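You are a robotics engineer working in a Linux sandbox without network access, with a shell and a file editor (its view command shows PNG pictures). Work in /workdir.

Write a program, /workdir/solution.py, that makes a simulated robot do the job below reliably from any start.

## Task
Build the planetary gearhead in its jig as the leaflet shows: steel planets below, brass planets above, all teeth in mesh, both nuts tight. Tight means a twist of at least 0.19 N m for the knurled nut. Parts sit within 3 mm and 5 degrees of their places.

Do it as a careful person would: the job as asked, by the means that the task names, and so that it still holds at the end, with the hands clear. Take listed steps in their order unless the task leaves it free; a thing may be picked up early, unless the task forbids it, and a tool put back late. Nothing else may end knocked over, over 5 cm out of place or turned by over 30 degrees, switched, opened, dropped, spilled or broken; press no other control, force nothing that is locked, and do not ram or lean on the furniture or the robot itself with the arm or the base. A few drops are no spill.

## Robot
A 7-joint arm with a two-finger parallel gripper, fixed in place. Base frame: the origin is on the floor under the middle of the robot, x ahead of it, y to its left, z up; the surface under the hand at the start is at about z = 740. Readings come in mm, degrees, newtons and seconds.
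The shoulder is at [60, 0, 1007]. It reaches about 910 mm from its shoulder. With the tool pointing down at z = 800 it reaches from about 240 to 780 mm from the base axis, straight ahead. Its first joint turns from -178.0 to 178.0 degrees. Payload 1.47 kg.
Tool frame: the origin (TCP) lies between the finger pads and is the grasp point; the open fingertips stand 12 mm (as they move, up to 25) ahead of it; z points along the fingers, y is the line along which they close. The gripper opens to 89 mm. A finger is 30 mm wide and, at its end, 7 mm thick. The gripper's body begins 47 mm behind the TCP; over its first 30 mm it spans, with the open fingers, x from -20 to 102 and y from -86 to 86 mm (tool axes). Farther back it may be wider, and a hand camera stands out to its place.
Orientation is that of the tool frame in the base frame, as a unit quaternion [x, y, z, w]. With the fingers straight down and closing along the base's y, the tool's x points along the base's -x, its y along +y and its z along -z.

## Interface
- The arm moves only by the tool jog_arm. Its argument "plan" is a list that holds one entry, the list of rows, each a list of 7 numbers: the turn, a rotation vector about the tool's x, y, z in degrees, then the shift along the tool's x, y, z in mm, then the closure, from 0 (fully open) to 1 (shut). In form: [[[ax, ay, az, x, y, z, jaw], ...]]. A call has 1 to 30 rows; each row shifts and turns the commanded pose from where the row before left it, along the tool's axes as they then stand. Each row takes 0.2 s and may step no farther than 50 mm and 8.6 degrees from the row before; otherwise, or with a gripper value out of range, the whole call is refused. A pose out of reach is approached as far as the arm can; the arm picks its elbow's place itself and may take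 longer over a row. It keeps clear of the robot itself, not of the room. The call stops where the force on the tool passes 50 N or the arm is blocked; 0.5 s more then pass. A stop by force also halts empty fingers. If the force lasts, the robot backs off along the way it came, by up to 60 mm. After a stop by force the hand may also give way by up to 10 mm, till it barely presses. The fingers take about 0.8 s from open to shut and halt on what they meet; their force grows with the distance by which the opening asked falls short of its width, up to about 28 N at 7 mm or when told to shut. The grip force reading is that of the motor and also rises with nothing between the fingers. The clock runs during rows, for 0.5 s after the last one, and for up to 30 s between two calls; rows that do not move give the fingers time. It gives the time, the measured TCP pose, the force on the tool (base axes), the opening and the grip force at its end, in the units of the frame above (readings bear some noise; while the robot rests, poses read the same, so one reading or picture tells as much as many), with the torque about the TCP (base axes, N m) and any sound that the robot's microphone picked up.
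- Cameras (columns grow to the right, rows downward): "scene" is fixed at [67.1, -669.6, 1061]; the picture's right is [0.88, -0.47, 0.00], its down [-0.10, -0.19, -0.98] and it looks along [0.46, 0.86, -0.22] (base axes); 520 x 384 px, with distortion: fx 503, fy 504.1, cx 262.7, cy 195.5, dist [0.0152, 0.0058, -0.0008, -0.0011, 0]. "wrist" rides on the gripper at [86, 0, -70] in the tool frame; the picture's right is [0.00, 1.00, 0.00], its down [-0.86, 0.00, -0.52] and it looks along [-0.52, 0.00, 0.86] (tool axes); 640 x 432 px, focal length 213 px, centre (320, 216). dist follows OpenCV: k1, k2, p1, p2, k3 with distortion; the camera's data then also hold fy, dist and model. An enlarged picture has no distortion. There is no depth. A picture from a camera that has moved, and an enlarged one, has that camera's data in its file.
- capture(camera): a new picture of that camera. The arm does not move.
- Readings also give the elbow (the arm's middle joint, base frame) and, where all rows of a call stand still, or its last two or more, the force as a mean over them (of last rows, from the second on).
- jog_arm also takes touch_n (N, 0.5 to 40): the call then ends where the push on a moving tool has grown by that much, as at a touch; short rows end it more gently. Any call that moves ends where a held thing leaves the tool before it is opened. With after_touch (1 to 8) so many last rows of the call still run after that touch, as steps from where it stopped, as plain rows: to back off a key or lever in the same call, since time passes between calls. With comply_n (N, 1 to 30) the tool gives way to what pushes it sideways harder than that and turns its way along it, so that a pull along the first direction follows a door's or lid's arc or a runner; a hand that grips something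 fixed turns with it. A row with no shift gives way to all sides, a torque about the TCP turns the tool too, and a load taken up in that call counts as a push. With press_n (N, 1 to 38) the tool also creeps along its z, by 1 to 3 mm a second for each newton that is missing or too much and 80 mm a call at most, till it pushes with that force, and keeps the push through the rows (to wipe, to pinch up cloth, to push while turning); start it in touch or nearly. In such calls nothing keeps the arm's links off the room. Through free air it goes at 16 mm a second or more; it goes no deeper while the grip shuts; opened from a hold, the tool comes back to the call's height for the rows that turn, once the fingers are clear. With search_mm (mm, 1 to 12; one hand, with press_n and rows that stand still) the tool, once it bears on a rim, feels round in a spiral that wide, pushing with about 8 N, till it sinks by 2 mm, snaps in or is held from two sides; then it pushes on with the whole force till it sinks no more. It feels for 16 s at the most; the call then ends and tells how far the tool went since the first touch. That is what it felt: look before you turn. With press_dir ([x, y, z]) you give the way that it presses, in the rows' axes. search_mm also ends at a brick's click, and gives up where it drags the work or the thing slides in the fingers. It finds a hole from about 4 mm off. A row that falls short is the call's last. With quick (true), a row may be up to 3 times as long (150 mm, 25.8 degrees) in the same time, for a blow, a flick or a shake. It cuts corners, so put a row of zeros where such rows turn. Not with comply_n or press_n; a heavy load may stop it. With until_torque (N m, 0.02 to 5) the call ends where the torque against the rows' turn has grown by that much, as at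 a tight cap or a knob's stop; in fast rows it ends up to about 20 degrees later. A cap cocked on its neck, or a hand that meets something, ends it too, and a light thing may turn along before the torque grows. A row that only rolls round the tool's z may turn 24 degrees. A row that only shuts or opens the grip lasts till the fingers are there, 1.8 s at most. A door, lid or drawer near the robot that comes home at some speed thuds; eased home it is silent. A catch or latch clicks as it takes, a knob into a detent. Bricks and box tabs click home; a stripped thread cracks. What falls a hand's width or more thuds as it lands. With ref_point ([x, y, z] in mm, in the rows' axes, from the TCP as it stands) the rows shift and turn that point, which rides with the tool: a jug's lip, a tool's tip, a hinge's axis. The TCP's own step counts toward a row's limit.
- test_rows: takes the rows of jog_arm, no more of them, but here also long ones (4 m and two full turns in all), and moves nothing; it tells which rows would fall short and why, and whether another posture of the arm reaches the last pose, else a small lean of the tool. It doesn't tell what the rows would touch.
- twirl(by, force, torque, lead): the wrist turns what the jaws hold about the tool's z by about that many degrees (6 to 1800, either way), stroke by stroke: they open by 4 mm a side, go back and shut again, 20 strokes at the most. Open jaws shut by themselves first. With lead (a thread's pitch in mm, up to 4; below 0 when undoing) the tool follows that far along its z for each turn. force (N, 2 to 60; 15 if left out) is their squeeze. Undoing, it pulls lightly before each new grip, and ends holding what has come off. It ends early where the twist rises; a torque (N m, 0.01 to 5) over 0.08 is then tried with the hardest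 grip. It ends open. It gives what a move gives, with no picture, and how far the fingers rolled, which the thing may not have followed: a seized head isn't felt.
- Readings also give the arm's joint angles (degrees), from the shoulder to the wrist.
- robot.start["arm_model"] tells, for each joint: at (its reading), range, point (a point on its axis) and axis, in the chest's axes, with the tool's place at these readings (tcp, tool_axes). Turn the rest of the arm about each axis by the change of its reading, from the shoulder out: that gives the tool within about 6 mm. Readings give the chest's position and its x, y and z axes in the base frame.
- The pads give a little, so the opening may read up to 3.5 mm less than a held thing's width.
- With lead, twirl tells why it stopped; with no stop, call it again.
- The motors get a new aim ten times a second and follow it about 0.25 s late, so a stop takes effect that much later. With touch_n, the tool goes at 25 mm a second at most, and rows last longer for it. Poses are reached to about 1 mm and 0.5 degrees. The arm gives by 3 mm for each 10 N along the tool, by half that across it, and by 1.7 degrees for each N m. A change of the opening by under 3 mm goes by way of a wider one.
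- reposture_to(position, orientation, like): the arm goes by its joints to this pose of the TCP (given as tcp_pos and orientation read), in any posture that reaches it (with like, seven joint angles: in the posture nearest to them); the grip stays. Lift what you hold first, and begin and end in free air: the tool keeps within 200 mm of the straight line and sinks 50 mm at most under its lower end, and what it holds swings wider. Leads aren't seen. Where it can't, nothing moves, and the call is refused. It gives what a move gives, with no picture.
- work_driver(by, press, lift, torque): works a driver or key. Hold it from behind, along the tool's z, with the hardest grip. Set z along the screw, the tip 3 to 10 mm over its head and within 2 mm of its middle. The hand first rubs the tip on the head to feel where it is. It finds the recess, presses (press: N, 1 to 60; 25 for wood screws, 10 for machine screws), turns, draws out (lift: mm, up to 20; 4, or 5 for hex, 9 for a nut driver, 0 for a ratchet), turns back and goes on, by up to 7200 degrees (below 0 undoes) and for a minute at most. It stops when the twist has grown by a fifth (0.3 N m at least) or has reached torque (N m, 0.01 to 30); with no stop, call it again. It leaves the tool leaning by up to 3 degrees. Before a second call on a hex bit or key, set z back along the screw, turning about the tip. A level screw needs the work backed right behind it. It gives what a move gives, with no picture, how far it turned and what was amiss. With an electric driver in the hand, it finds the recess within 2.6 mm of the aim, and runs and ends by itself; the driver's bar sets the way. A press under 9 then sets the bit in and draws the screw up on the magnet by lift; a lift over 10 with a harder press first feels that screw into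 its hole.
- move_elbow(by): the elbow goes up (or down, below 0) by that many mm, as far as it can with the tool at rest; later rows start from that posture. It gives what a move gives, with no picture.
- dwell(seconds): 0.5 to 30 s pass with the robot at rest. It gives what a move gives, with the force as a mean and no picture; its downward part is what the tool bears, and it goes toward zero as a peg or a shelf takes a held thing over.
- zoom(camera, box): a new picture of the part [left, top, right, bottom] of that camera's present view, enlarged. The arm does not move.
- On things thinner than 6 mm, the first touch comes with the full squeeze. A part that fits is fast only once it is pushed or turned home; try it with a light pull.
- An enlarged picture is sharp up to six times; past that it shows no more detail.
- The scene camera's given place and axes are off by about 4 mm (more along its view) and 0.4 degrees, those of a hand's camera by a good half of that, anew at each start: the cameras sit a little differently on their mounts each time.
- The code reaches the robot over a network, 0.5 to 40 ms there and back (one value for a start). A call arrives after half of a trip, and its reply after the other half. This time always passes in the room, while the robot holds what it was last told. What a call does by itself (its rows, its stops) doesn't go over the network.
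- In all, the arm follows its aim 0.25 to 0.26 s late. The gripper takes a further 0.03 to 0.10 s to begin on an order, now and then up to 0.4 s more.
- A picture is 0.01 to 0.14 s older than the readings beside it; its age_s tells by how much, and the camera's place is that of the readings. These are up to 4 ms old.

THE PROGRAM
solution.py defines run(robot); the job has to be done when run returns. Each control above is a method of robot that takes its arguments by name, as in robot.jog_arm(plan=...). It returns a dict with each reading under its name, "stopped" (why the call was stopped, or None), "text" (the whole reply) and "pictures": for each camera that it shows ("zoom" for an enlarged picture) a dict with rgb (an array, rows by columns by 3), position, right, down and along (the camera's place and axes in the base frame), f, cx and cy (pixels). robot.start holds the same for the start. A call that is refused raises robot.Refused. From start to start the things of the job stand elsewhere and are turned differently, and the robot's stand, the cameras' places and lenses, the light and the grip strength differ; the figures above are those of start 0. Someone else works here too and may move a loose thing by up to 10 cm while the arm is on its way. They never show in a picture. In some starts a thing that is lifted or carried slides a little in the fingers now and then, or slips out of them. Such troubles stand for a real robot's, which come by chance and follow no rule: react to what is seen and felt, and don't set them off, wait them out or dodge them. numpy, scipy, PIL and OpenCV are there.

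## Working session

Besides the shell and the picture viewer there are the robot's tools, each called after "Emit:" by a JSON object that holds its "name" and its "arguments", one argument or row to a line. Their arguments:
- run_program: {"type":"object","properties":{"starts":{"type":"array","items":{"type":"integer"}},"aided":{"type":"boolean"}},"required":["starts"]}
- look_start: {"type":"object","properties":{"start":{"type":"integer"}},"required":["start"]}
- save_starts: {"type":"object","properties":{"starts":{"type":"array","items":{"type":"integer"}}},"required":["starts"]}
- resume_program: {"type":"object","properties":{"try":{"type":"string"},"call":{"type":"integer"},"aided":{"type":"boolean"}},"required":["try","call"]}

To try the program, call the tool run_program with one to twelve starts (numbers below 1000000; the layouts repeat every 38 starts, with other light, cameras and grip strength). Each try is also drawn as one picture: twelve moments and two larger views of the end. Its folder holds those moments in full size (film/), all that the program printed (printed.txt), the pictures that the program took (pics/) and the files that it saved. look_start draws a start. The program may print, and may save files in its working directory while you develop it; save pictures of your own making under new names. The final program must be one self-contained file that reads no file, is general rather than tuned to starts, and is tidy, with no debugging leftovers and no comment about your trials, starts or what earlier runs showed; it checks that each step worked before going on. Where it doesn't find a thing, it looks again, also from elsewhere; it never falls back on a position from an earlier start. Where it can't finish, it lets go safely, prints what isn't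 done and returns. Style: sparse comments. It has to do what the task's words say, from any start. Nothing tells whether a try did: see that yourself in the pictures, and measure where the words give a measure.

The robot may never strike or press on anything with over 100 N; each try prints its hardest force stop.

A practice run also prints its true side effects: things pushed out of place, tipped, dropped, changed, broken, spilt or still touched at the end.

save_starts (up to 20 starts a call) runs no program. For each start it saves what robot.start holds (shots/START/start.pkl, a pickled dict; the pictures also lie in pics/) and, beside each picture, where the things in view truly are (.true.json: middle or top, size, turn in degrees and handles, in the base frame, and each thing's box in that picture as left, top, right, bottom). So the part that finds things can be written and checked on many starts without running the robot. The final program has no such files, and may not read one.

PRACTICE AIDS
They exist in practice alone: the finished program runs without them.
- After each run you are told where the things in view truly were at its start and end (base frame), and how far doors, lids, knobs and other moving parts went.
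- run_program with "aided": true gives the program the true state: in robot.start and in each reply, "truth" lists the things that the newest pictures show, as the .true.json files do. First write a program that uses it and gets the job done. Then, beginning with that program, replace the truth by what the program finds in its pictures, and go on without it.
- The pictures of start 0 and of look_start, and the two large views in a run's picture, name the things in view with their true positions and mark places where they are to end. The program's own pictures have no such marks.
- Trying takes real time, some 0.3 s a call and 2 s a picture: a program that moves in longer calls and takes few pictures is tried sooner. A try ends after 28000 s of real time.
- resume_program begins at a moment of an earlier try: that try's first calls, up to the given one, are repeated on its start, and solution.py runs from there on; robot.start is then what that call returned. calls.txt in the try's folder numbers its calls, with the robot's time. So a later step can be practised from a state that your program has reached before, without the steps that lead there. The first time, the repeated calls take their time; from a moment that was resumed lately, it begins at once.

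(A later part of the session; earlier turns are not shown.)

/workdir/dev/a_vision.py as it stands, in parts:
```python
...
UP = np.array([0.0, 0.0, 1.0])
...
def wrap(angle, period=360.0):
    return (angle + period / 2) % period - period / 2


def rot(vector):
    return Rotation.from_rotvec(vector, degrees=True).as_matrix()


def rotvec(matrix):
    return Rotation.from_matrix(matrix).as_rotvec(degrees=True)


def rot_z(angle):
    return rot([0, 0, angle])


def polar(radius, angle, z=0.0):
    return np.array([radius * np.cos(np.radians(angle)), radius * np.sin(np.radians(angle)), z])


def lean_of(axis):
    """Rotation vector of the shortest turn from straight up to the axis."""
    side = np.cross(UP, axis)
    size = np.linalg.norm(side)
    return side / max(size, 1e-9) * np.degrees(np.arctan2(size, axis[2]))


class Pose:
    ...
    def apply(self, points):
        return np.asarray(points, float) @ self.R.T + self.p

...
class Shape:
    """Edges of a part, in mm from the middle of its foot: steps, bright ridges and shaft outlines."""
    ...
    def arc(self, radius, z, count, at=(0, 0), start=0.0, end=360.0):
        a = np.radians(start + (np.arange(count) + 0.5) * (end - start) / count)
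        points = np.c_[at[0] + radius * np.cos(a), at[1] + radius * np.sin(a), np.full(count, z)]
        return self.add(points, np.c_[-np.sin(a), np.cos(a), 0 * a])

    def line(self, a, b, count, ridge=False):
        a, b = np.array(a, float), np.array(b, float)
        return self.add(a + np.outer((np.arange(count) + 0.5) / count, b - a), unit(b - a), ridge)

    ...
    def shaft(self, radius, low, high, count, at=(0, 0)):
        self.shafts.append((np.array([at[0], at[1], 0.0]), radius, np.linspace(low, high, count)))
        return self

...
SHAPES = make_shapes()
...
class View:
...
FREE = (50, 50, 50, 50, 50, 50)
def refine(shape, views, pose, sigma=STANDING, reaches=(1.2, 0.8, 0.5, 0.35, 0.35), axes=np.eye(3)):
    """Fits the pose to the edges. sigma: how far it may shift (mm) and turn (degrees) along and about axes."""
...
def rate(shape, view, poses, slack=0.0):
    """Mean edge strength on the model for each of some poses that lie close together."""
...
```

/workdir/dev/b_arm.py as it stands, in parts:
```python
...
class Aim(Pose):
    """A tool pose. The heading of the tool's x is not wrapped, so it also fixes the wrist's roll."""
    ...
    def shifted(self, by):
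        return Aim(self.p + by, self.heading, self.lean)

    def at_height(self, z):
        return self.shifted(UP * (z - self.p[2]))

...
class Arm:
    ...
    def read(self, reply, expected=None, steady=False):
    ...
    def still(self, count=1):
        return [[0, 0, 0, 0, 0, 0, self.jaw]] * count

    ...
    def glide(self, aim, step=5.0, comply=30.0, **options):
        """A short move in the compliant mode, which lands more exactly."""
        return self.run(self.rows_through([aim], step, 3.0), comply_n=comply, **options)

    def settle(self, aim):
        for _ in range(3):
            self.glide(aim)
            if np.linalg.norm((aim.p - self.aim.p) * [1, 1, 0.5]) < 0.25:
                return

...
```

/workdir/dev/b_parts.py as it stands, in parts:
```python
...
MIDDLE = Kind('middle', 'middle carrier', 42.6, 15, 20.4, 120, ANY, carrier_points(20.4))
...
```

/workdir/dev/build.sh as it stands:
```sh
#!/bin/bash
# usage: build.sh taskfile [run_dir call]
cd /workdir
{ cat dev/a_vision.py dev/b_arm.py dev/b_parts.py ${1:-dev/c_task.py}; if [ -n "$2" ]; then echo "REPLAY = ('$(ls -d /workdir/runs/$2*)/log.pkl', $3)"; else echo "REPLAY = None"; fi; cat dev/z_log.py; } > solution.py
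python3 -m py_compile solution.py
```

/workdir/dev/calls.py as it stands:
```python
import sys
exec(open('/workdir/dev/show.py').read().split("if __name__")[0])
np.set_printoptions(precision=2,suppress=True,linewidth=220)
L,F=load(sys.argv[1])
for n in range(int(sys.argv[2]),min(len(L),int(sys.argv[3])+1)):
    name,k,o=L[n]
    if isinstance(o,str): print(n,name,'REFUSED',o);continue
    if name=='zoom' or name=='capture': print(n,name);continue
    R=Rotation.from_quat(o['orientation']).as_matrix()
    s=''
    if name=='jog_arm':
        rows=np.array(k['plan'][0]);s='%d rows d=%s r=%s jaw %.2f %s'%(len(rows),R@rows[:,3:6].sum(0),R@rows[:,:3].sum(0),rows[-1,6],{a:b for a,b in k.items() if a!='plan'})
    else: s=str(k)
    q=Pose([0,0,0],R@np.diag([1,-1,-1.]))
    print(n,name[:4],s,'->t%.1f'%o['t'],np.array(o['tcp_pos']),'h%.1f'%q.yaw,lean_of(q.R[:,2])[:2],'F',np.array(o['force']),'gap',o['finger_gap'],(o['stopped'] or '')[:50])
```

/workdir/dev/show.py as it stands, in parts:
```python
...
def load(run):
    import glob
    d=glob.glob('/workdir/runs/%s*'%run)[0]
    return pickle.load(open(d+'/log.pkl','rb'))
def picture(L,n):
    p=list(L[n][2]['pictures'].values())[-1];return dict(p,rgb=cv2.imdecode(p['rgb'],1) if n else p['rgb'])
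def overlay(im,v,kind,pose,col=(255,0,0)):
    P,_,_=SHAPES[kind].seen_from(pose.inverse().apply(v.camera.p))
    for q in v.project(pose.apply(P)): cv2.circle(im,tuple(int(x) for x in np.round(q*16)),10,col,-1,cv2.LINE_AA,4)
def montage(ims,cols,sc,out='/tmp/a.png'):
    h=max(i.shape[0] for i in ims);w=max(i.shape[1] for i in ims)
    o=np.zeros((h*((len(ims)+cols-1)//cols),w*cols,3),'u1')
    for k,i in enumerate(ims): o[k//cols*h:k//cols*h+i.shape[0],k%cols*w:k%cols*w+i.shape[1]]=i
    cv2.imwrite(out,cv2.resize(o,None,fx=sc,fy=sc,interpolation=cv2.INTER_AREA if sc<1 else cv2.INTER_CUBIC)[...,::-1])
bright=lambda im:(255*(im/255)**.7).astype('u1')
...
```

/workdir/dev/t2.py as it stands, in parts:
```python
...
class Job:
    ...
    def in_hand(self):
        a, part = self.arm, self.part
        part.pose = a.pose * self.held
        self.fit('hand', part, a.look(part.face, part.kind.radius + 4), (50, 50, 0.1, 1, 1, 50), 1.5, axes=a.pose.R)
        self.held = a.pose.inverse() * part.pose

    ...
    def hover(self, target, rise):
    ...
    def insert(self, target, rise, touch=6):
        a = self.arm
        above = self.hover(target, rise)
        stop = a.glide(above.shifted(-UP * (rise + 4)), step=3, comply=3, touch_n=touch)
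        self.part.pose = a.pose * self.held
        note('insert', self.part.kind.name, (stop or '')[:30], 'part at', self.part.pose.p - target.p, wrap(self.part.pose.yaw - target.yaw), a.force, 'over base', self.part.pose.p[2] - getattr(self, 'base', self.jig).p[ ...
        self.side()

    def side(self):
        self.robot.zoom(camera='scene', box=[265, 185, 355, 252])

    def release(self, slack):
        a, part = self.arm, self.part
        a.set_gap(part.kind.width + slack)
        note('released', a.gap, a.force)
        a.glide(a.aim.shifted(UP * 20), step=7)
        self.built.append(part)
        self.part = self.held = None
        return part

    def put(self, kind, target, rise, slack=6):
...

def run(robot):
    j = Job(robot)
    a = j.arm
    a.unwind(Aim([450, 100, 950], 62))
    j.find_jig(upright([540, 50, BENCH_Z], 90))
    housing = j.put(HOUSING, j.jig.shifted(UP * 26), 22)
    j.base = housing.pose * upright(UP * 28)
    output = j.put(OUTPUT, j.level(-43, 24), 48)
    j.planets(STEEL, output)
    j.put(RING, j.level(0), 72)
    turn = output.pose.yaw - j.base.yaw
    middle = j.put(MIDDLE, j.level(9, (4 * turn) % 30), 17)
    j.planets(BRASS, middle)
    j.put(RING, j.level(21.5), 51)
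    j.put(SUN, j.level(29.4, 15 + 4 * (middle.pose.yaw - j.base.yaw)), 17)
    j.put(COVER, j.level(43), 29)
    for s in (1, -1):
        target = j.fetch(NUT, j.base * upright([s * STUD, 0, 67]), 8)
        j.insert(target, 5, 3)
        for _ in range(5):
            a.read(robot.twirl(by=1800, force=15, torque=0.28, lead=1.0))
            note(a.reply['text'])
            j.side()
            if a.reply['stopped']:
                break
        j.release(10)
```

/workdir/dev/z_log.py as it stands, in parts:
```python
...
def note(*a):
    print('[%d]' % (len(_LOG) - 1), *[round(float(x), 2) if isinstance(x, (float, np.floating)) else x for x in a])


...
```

View /tmp/a.png

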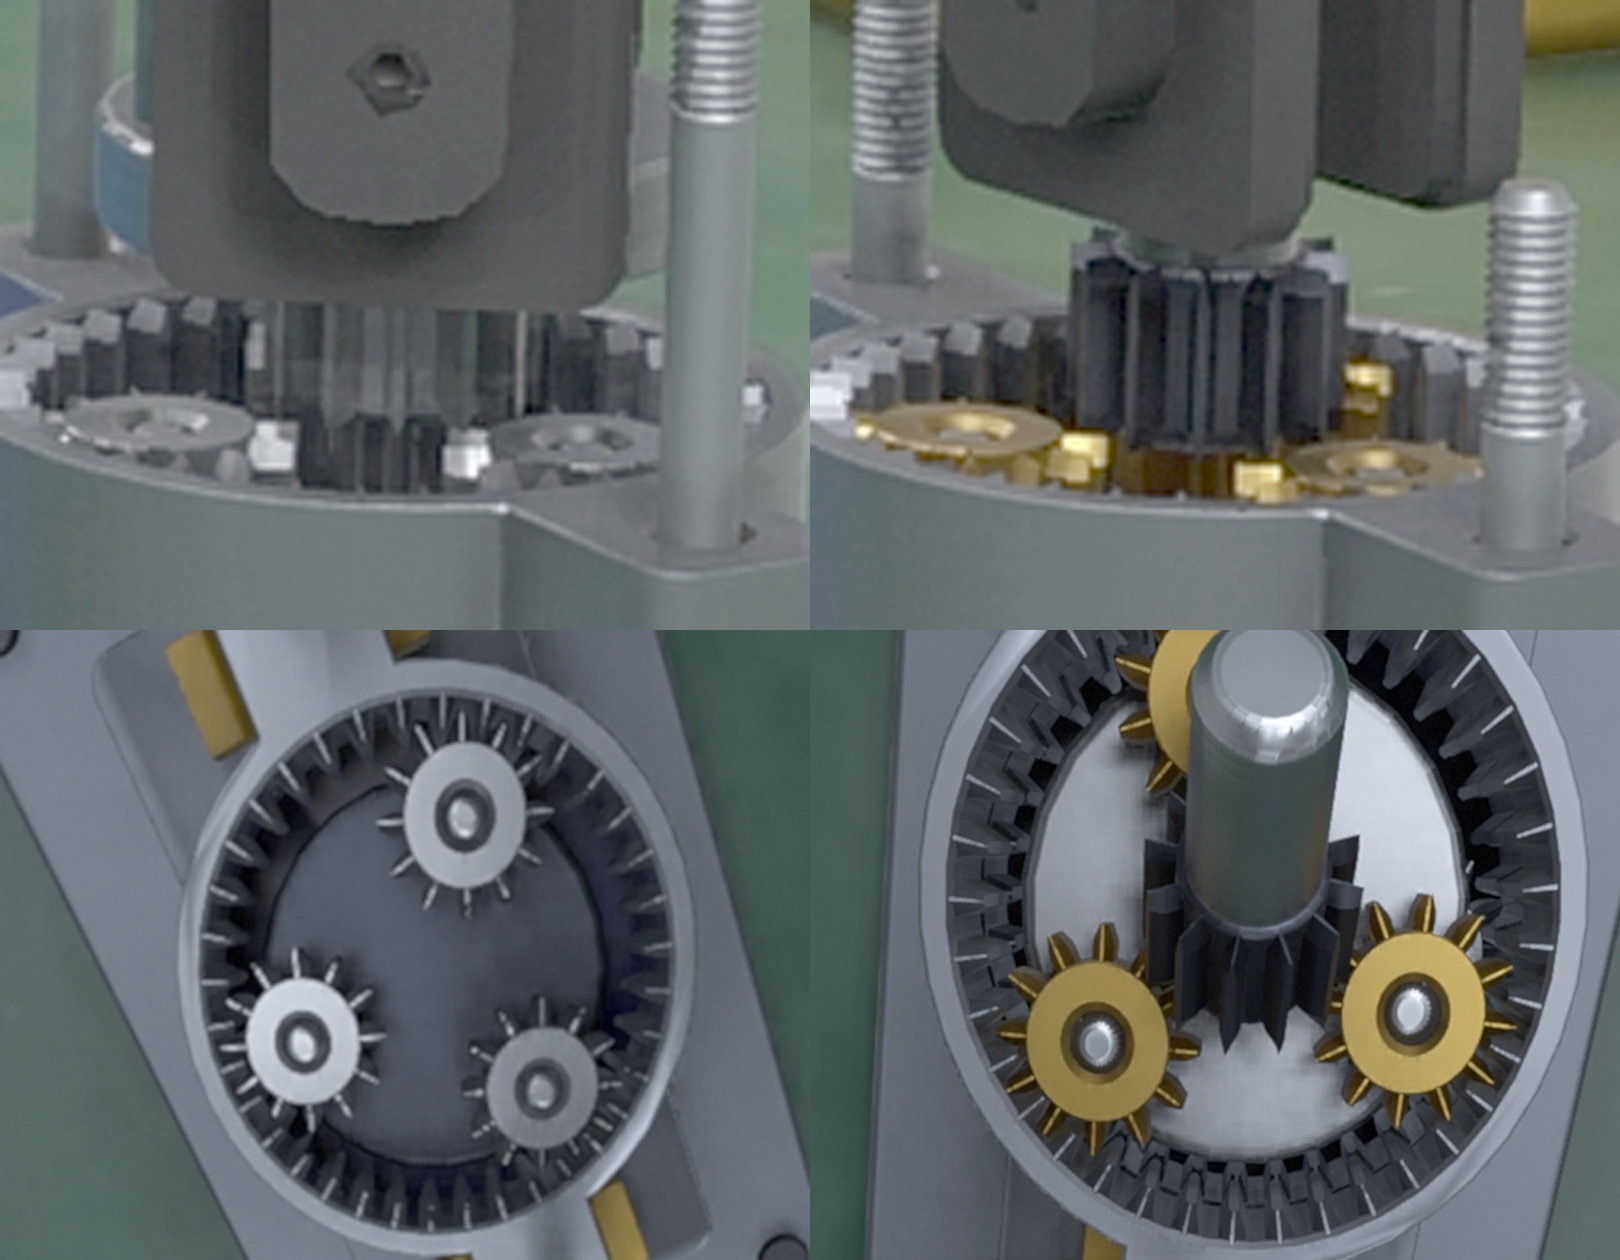

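```bash
cd /workdir
python3 - <<'E'
s=open('/workdir/dev/t2.py').read()
s=s.replace("""        above = self.hover(target, rise)
""","""        above = self.hover(target, rise)
        if self.part.kind is MIDDLE:
            for off, turn, mode in (((0, 0), 0, 's'), ((0, 0), 0, 'p'), ((-.6, 0), 0, 'p'), ((1, 0), 0, 'p'), ((0, 1), 0, 'p'), ((0, -1), 0, 'p'), ((1, 0), 0, 's'), ((0, 1.5), 0, 's'), ((0, 0), 8, 'p'), ((0, 0), -8, 's'), ((0, 0), 15, 's')):
                aim = Aim(above.p + [*off, 0], above.heading + turn, above.lean)
                a.settle(aim)
                stop = a.glide(aim.shifted(-UP * (rise + 4)), step=3, comply=3, touch_n=4)
                at = lambda: ((a.pose * self.held).p - target.p, wrap((a.pose * self.held).yaw - target.yaw), a.force, a.reply['t'])
                note(off, turn, mode, 'touch', *at())
                if at()[0][2] > 2:
                    if mode == 's':
                        a.run(a.still(2), press_n=6, search_mm=2)
                    else:
                        a.run(a.still(10), press_n=6, comply_n=1)
                    note('    then', *at(), a.reply['stopped'], [k for k in a.reply if k not in ('stopped', 'text', 't', 'tcp_pos', 'orientation', 'force', 'mean force', 'moment', 'finger_gap', 'gripper_force', 'joint angles', 'elbow', 'chest position', 'chest axes', 'truth', 'pictures')])
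                a.glide(a.aim.at_height(above.p[2]), comply=2)
            self.in_hand()
            raise SystemExit
""").replace("raise SystemExit","raise Trouble")
s=s.replace("def run(robot):","def run(robot):\n    try:\n        go(robot)\n    except Trouble:\n        pass\n\n\ndef go(robot):")
open('/workdir/dev/t3.py','w').write(s)
E
dev/build.sh dev/t3.py 010 139; sed -n 135,141p runs/010_start0/calls.txt | cut -c1-150
```

```text
135 169.8 s jog_arm
136 169.8 s zoom
137 170.6 s jog_arm
138 171.3 s jog_arm
139 172.1 s jog_arm
140 173.4 s jog_arm
141 173.4 s zoom
```

Emit:
{"name": "resume_program", "arguments": {
  "try": "010_start0",
  "call": 139,
  "aided": true
}}

```text
start 0: the program ran to its end; ended at 231 s after 35 calls; force stops 0; side effects: none; picture: runs/011_start0/film.png
truly, at the start (base frame, mm): output housing middle [394.0, 302.0, 788.0], turned -163.0 degrees; output carrier middle [596.0, 5.0, 772.0], turned -130.0 degrees; middle carrier middle [599.0, -119.0, 756.0], turned -18.0 degrees; sun gear middle [396.0, 119.0, 756.0], turned -110.0 degrees; steel planet gear middle [732.0, 148.0, 746.0], turned -15.0 degrees; steel planet gear middle [704.0, 68.0, 746.0], turned 79.0 degrees; steel planet gear middle [703.0, -39.0, 746.0], turned 6.0 degrees; toothed ring middle [629.0, 120.0, 751.0], turned 81.0 degrees; brass planet gear middle [677.0, -177.0, 746.0], turned -111.0 degrees; brass planet gear middle [562.0, -109.0, 746.0], turned 31.0 degrees; brass planet gear middle [704.0, -132.0, 746.0], turned -23.0 degrees; toothed ring middle [387.0, 17.0, 751.0], turned -75.0 degrees; input cover middle [452.0, -150.0, 746.0], turned -49.0 degrees; knurled nut middle [543.0, -207.0, 750.0], turned 134.0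 degrees; knurled nut middle [670.0, -84.0, 750.0], turned 48.0 degrees; carrier stand middle [515.0, 245.0, 752.0], turned -90.0 degrees
truly, at the end (base frame, mm): output housing middle [540.0, 50.0, 813.0], turned -90.0 degrees; output carrier middle [396.0, 89.0, 756.0], turned -125.0 degrees; middle carrier middle [599.0, -119.0, 756.0], turned -18.0 degrees; sun gear middle [382.0, 137.0, 757.0], turned -76.0 degrees; steel planet gear middle [732.0, 148.0, 746.0], turned -15.0 degrees; steel planet gear middle [704.0, 68.0, 746.0], turned 79.0 degrees; steel planet gear middle [703.0, -39.0, 746.0], turned 6.0 degrees; toothed ring middle [629.0, 120.0, 751.0], turned 81.0 degrees; brass planet gear middle [677.0, -177.0, 746.0], turned -111.0 degrees; brass planet gear middle [562.0, -109.0, 746.0], turned 31.0 degrees; brass planet gear middle [704.0, -132.0, 746.0], turned -23.0 degrees; toothed ring middle [387.0, 17.0, 751.0], turned -73.0 degrees; input cover middle [452.0, -150.0, 746.0], turned -49.0 degrees; knurled nut middle [543.0, -207.0, 750.0], turned 134.0 degrees; knurled nut middle [670.0, -84.0, 750.0], turned 48.0 degrees; carrier stand middle [515.0, 245.0, 752.0], turned -90.0 degrees
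at [ 0.46 -0.13  2.53] 0.25 [-0.6 -0.4  0.5] over base 8.24
[104] released 22.8 [0.06 0.26 0.2 ]
[107] placed steel [524.7   52.09 803.  ] moved [ 0.74 -0.16 -0.  ] [ 0.   -0.   -0.07] yaw -19.97 sup 0.94
[108] carrier output [541.19  50.72 748.31] moved [ 0.82 -0.16 -0.  ] [ 0.    0.   -0.06] yaw -64.84 sup 0.42
[108] planet off [ 0.38 -0.14  2.53] 0.05 theta 25.06
[108] plan ring 0.4 -24 0 180
[110] before ring [629.3  121.03 740.34] moved [ 0.3   1.03 -0.  ] [ 0.   -0.   -0.27] yaw 80.73 sup 0.76
[115] gripped ring None [ 0.6  -0.93  0.53] 59.8 [ 0.06 -0.33  0.16] 27.9
[117] hand ring [628.92 121.   755.45] moved [ 0.42 -0.64 -0.09] [ 0.25 -0.03 -0.19] yaw 80.54 sup 0.72
[119] hand ring [540.95  51.98 865.55] moved [ 0.02 -0.15  0.  ] [-0.06 -0.21  0.13] yaw 90.38 sup 0.72
[120] above [0.46 0.38 0.1 ] lean [-0.19  0.01  0.  ] 65.66
[121] insert ring stopped in row 26: the force o part at [-0.    0.12 -0.5 ] -0.23 [-0.8 -0.5 -2.3] over base -0.5
[123] released 66.8 [-0.26 -0.12 -0.49]
[126] placed ring [540.98  52.04 793.75] moved [ 0.43  0.16 -0.5 ] [-0.    0.   -0.16] yaw 89.7 sup 0.6
[126] plan middle 0.19 285 0 -240
[128] before middle [ 598.17 -117.95  740.34] moved [-0.83  1.05  0.  ] [-0.   -0.   -0.08] yaw 71.92 sup 0.6
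[132] gripped middle None [0.23 0.35 0.45] 42.4 [-0.27  0.12  0.05] 27.5
[134] hand middle [ 597.45 -116.86  755.2 ] moved [-0.12  0.89  0.06] [-1.34 -0.41  0.51] yaw 72.43 sup 0.54
[136] hand middle [540.03  52.17 819.76] moved [-0.75  0.4   0.03] [0.23 0.44 0.1 ] yaw 40.37 sup 0.48
[139] above [ 0.76 -0.52 -0.61] lean [ 1.03 -0.6   0.  ] -35.02
[142] (0, 0) 0 s touch [-0.3  -0.12 -4.11] -0.23 [0.6 0.5 0.1] 184.3
[145] (0, 0) 0 p touch [-0.93 -0.24 -4.32] -0.23 [ 0.3  0.2 -0.2] 188.7
[148] (-0.6, 0) 0 p touch [-1.16  0.13 -4.61] 0.13 [0.1 0.5 0. ] 193.1
[151] (1, 0) 0 p touch [ 1.36 -0.2  -4.11] 0.13 [-0.3  0.1  0.1] 197.2
[154] (0, 1) 0 p touch [-0.08  1.71 -4.11] -0.34 [ 0.4  0.6 -0.4] 201.3
[157] (0, -1) 0 p touch [ 0.16 -0.5  -3.7 ] 0.02 [ 0.1 -0.3 -0.1] 205.7
[160] (1, 0) 0 s touch [ 1.46  0.1  -4.3 ] 0.02 [-0.5 -0.1  0.2] 209.8
[163] (0, 1.5) 0 s touch [-0.08  1.15 -4.31] 0.02 [-0.3  0.1  0.4] 214.2
[166] (0, 0) 8 p touch [ 0.17 -0.04 -3.8 ] 7.97 [0.  0.  0.6] 218.9
[169] (0, 0) -8 s touch [-0.28 -0.6  -4.11] -8.03 [ 0.1 -1.1 -0.5] 224.3
[172] (0, 0) 15 s touch [-0.66  0.04 -3.82] 14.89 [-1.   0.2 -1.1] 229.9
[174] hand middle [539.59  51.73 820.72] moved [-0.09  0.14 -0.02] [ 0.32  0.58 -0.04] yaw 55.19 sup 0.12
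real 65 s
```

View /workdir/runs/011_start0/film.png

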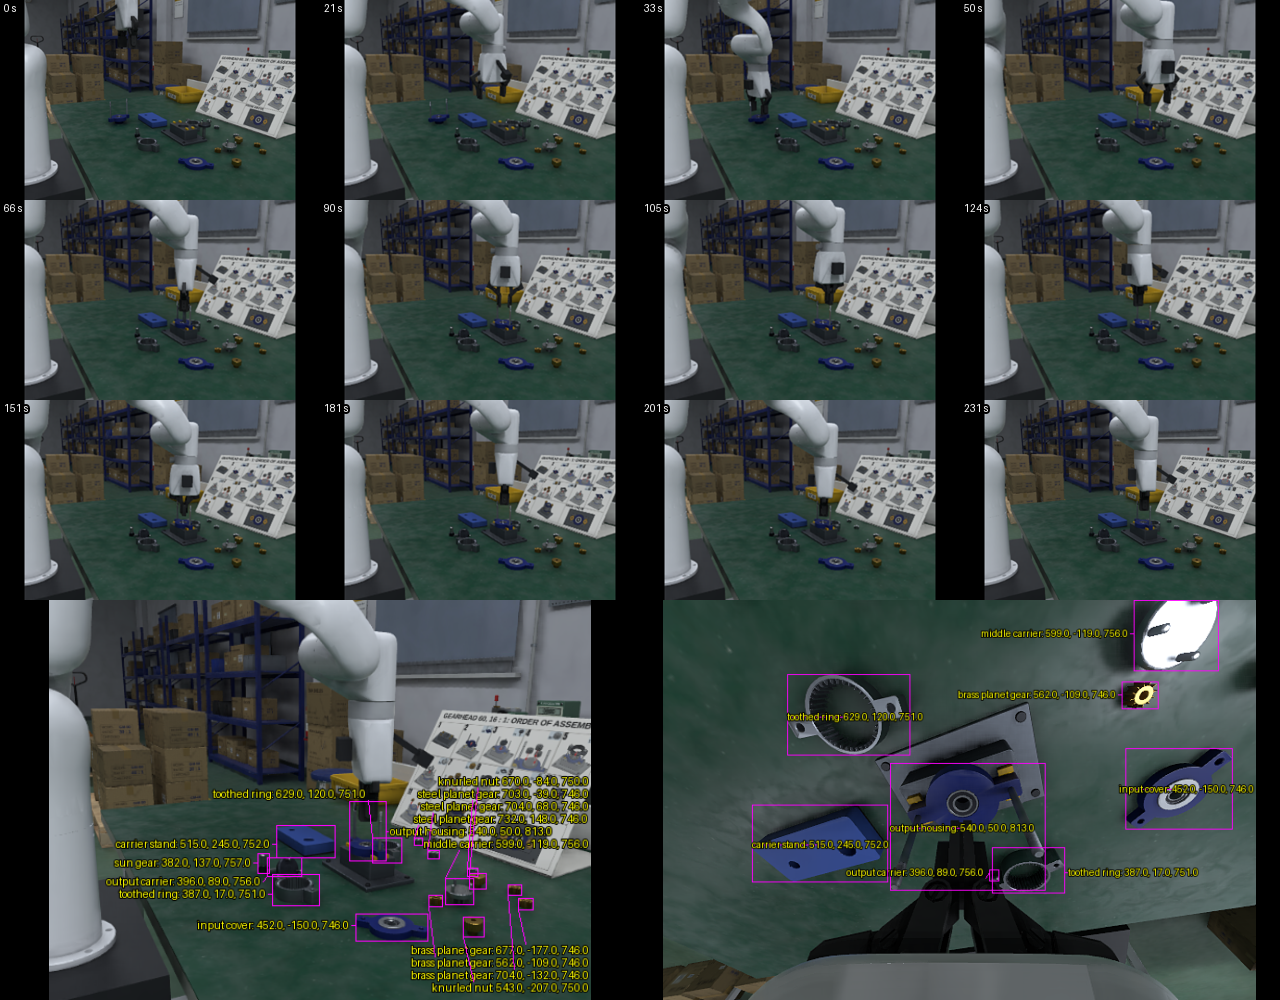

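```bash
cd /workdir && python3 dev/calls.py 011 138 143 | cut -c1-220; head -5 runs/011_start0/calls.txt; python3 dev/calls.py 010 36 56 | cut -c1-220
```

```text
138 jog_ 1 rows d=[ 0.33  0.01 -1.49] r=[ 0.01 -0.09 -0.01] jaw 1.00 {'comply_n': 30.0} ->t171.3 [541.6  49.3 859.4] h-35.0 [ 0.98 -0.31] F [ 0.6 -0.2 -0.7] gap 42.4 
139 jog_ 1 rows d=[-0.35  0.25  0.12] r=[ 0.01 -0.09 -0.01] jaw 1.00 {'comply_n': 30.0} ->t172.1 [541.5  49.4 859.1] h-35.0 [ 0.98 -0.31] F [-0.3 -0.7 -1.4] gap 42.4 
140 jog_ 1 rows d=[-0.3   0.21  0.24] r=[ 0.01 -0.09 -0.01] jaw 1.00 {'comply_n': 30.0} ->t180.7 [540.8  49.5 879.8] h-35.3 [ 0.58 -0.06] F [0.  0.4 0.8] gap 0.1 
141 jog_ 5 rows d=[ -0.17   0.44 -20.09] r=[ 0.13 -0.16  0.07] jaw 1.00 {'comply_n': 30.0} ->t182.2 [540.7  49.8 860.6] h-35.3 [ 1.02 -0.2 ] F [ 0.4  0.4 -0.1] gap 0.1 
142 jog_ 8 rows d=[ -0.11   0.04 -21.36] r=[ 0.   -0.12  0.07] jaw 1.00 {'comply_n': 3, 'touch_n': 4} ->t184.3 [540.7  49.8 838.6] h-35.3 [ 1.02 -0.2 ] F [0.6 0.5 0.1] gap 0.1 
143 jog_ 5 rows d=[ 0.05 -0.02 21.04] r=[0. 0. 0.] jaw 1.00 {'comply_n': 2} ->t185.9 [540.5  50.5 860. ] h-35.3 [ 1.09 -0.35] F [-0.3 -0.2  0.6] gap 0.1 
1 2.7 s reposture_to
2 4.9 s jog_arm
3 4.9 s zoom
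4 6.7 s jog_arm
5 6.7 s zoom
36 zoom
37 jog_ 1 rows d=[-1.57  3.56  0.06] r=[-0.04 -0.03  0.37] jaw 0.43 {'comply_n': 30.0} ->t54.5 [596.4   6.4 838.2] h-9.6 [0.12 0.1 ] F [-0.3  0.7  0. ] gap 50.5 
38 jog_ 1 rows d=[-0.3   0.03 -0.18] r=[-0.04 -0.03 -0.02] jaw 0.43 {'comply_n': 30.0} ->t55.2 [596.4   6.2 838.2] h-9.6 [0.12 0.1 ] F [-0.5 -1.   0.2] gap 50.5 
39 jog_ 1 rows d=[-0.3   0.11 -0.18] r=[-0.04 -0.03 -0.02] jaw 0.43 {'comply_n': 30.0} ->t55.9 [595.8   6.6 838.2] h-9.6 [0.12 0.1 ] F [-0.1 -0.2 -0.1] gap 50.5 
40 jog_ 6 rows d=[  0.06  -0.07 -27.98] r=[-0.04 -0.03 -0.02] jaw 0.43 {'comply_n': 30.0, 'touch_n': 5} ->t57.7 [596.    6.5 809.6] h-9.8 [-0.02 -0.23] F [-0.7 -0.5  0.2] gap 50.5 
41 jog_ 2 rows d=[0. 0. 0.] r=[0. 0. 0.] jaw 1.00 {} ->t59.0 [596.    6.3 809.9] h-9.8 [-0.15 -0.45] F [ 0.3  0.4 -0.2] gap 42.4 
42 jog_ 2 rows d=[-0.12  0.04 15.  ] r=[0. 0. 0.] jaw 1.00 {'comply_n': 30.0} ->t59.9 [595.8   5.6 825.1] h-9.8 [-0.15 -0.45] F [ 0.3 -0.3 -0.3] gap 42.4 
43 zoom
44 jog_ 12 rows d=[-42.54  55.64  44.57] r=[  0.79  -0.56 -26.12] jaw 1.00 {} ->t63.0 [538.9  50.  868.3] h-35.9 [ 0.48 -0.76] F [ 0.1  0.2 -1.2] gap 42.4 
45 zoom
46 jog_ 1 rows d=[ 1.59 -0.26  0.84] r=[ 0.28 -0.31 -0.13] jaw 1.00 {'comply_n': 30.0} ->t63.8 [540.   49.3 869.6] h-35.9 [ 0.66 -1.3 ] F [-0.4 -0.3 -1.2] gap 42.4 
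47 jog_ 1 rows d=[ 0.2   0.18 -0.19] r=[ 0.04  0.03 -0.03] jaw 1.00 {'comply_n': 30.0} ->t64.5 [540.   49.4 869.4] h-35.9 [ 0.66 -1.3 ] F [ 0.4  0.2 -0.6] gap 42.4 
48 jog_ 18 rows d=[  0.28   0.04 -52.11] r=[ 0.04  0.03 -0.03] jaw 1.00 {'comply_n': 3, 'touch_n': 6} ->t68.8 [539.9  49.4 819.5] h-35.9 [ 0.66 -1.3 ] F [-0.3  1.  -0.3] gap 42.4 stopped in row 18: the force on the tool 
49 zoom
50 jog_ 2 rows d=[0. 0. 0.] r=[0. 0. 0.] jaw 0.45 {} ->t69.9 [539.9  49.4 819.5] h-35.9 [ 0.66 -1.3 ] F [0.4 0.7 0.2] gap 48.9 
51 jog_ 3 rows d=[-0.05 -0.03 20.  ] r=[0. 0. 0.] jaw 0.45 {'comply_n': 30.0} ->t71.0 [540.2  49.5 839.6] h-35.9 [ 0.74 -1.44] F [ 0.4  0.2 -0.3] gap 48.9 
52 jog_ 7 rows d=[-64.15  49.99  63.6 ] r=[-0.69  1.34  0.  ] jaw 0.45 {} ->t73.0 [476.3  97.2 903.3] h-35.9 [0.14 0.07] F [ 0.3 -0.6 -0.3] gap 48.9 
53 zoom
54 jog_ 11 rows d=[ 212.95   61.23 -117.08] r=[ 0.21 -0.11 39.89] jaw 0.70 {} ->t78.9 [698.9  69.8 786.5] h4.1 [0.1  0.35] F [-0.1  0.5  0.4] gap 26.8 
55 zoom
56 jog_ 1 rows d=[ 2.86 -1.25  0.82] r=[-0.03 -0.1  -0.08] jaw 0.70 {'comply_n': 30.0} ->t79.7 [702.5  68.2 788.2] h4.1 [0.1  0.35] F [-0.4 -0.1 -0.4] gap 26.8 
```

```bash
cd /workdir
cat > /tmp/g.py <<'E'
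exec(open('/workdir/dev/show.py').read().split("if __name__")[0])
L,F=load('010')
ims=[]
for n in (43,134,53,128):
    p=picture(L,n);im=cv2.resize(bright(p['rgb']),None,fx=2,fy=2,interpolation=cv2.INTER_CUBIC);v=View(p,np.zeros(6))
    f=[f for f in F if f[2]==n][0];v.camera=Pose(f[3],f[4]);v.f*=2;v.centre=v.centre*2+.5
    overlay(im,v,f[1],Pose(f[5],f[6]));ims.append(im[60:820,200:1080])
montage(ims,2,1)
E
python3 /tmp/g.py
```

```text
(no output)
```

View /tmp/a.png

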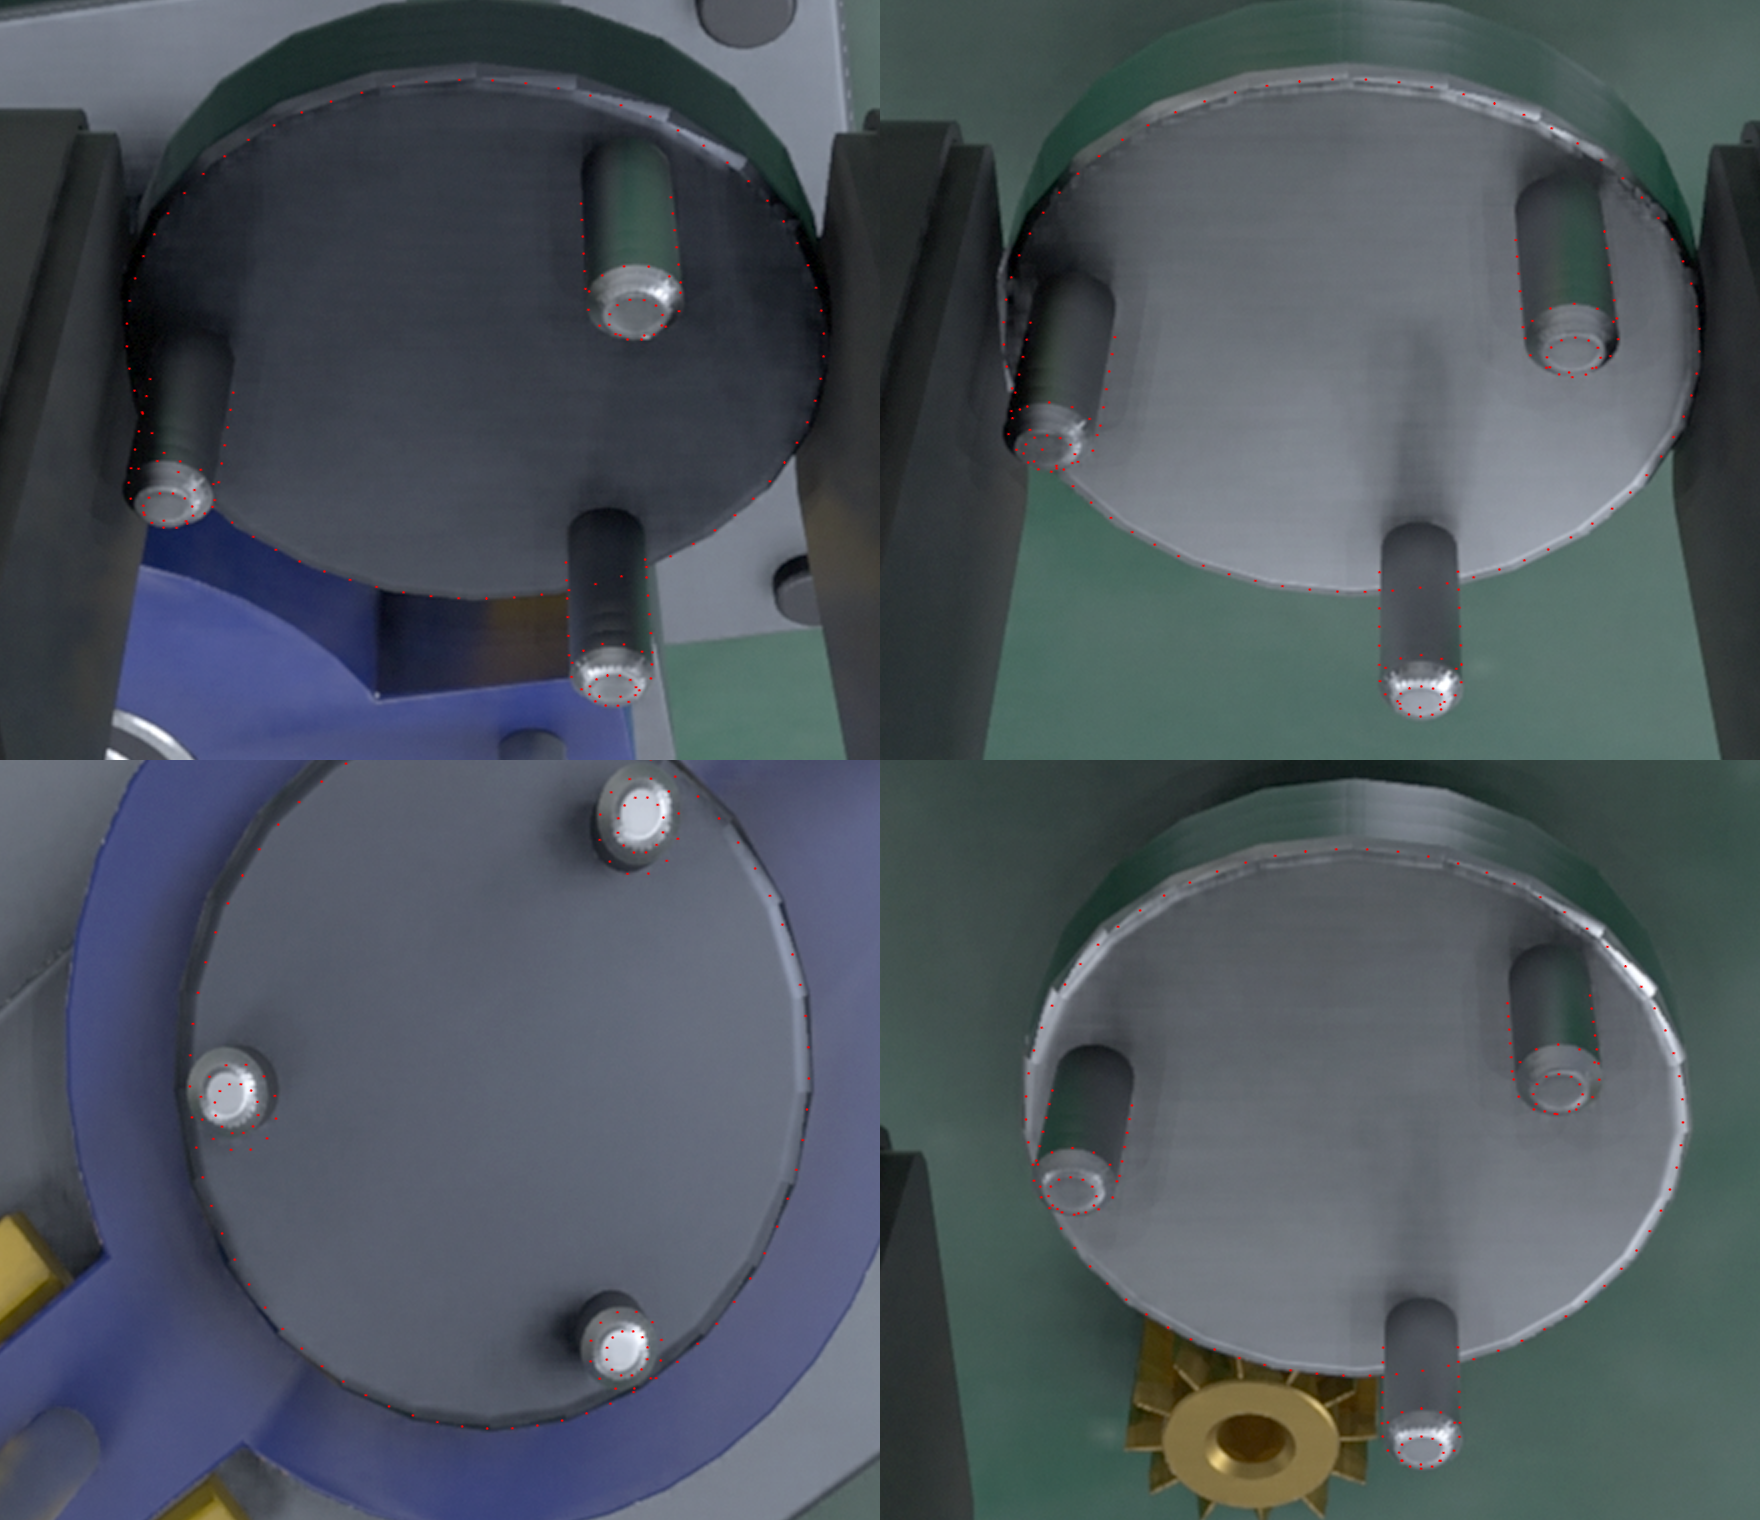

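```bash
cd /workdir && cat > /tmp/g.py <<'E'
exec(open('/workdir/dev/show.py').read().split("if __name__")[0])
from scipy.optimize import minimize
np.set_printoptions(precision=2,suppress=True,linewidth=220)
data=[]
for run,ns in (('010',(36,43,45,128,134,136)),('009',(69,83,86))):
    L,F=load(run)
    for n in ns:
        p=picture(L,n);v=View(p,np.zeros(6));f=[f for f in F if f[2]==n][0];v.camera=Pose(f[3],f[4]);q=Pose(f[5],f[6])
        top={'output':52.2,'middle':20.4}[f[1]]
        up=UP if f[0]!='hand' else -Rotation.from_quat(L[n-1][2]['orientation']).as_matrix()[:,2]
        if f[0]=='hand' and n in (45,136,86): up=-Rotation.from_quat(L[n-1][2]['orientation']).as_matrix()[:,2]
        data.append([v,Pose(q.apply(UP*top),rot(lean_of(up))@rot_z(q.yaw)),n,f[1]])
def poly(s,r,z,k=2):
    for a in range(0,360,15): s.line(polar(r,a,z),polar(r,a+15,z),k)
    return s
def model(x):
    R,h,rt,hc,rp,r1,r2,dz=x
    s=poly(poly(Shape(),r1,0),r2,-dz)
    for a in (0,120,240):
        at=polar(R,a);s.arc(rt,h,12,at).arc(rp,h-hc,12,at).shaft(rp,2,9,6,at)
    return s
x=np.array([16.8,11.6,1.4,1.4,2.5,20.6,21.4,.7])
for it in range(4):
    s=model(x)
    for d in data: d[1],sup=refine(s,[d[0]],d[1],(50,50,.01,.01,.01,50),(.5,.35,.25,.2),axes=d[1].R);d.append(sup)
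    f=lambda x:-np.mean([rate(model(x),d[0],[d[1]])[0] for d in data])
    r=minimize(f,x,method='Powell',options=dict(xtol=.02,maxfev=250),bounds=[(v-.35,v+.35) for v in x]);x=r.x
    print(x,r.fun,np.array([d[-1] for d in data]))
s=model(x);ims=[]
for d in data:
    q,sup=refine(s,[d[0]],d[1],FREE,(.5,.35,.25,.2));print(d[2],d[3],q.p-d[1].p,rotvec(q.R@d[1].R.T),sup)
    SHAPES['x']=s;v=d[0];im=cv2.resize(bright(v.rgb),None,fx=2,fy=2,interpolation=cv2.INTER_CUBIC);v.f*=2;v.centre=v.centre*2+.5
    overlay(im,v,'x',d[1]);ims.append(im[60:820,200:1080])
montage([ims[i] for i in (1,4,6,3)],2,.8)
E
python3 /tmp/g.py
```

```text
[16.91 11.54  1.42  1.09  2.46 20.57 21.36  0.66] -0.5775493 [0.52 0.39 0.4  0.58 0.47 0.42 0.51 0.56 0.56]
[16.91 11.55  1.43  1.11  2.46 20.59 21.35  0.67] -0.57894975 [0.54 0.42 0.41 0.59 0.49 0.44 0.51 0.59 0.58]
[16.93 11.52  1.43  1.09  2.46 20.61 21.34  0.66] -0.58049005 [0.54 0.42 0.42 0.59 0.49 0.44 0.5  0.58 0.58]
[16.92 11.5   1.46  1.07  2.46 20.63 21.35  0.67] -0.58184457 [0.54 0.43 0.43 0.59 0.49 0.44 0.5  0.59 0.58]
36 output [-0.18  0.05 -0.26] [ 0.24  0.09 -0.  ] 0.5448069653539985
43 output [-0.09 -0.1   0.03] [-0.78  0.8   0.38] 0.47954941746412727
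45 output [ 0.05 -0.18  0.26] [-0.67  1.13  0.01] 0.49422113930877815
128 middle [-0.11  0.02 -0.15] [0.2  0.1  0.02] 0.6012129424322177
134 middle [ 0.33 -0.02  0.39] [-0.43 -0.16 -0.02] 0.5252786538696531
136 middle [-0.06 -0.06  0.04] [-0.86  0.77  0.18] 0.4789502382276733
69 output [-0.  -0.  -0.1] [-0.2   0.21 -0.05] 0.5062735728938272
83 output [-0.07 -0.55 -0.5 ] [ 0.25 -0.79 -0.09] 0.6414042324217636
86 output [ 0.03 -0.38 -0.4 ] [ 0.24 -0.57 -0.11] 0.6220297599646591
```

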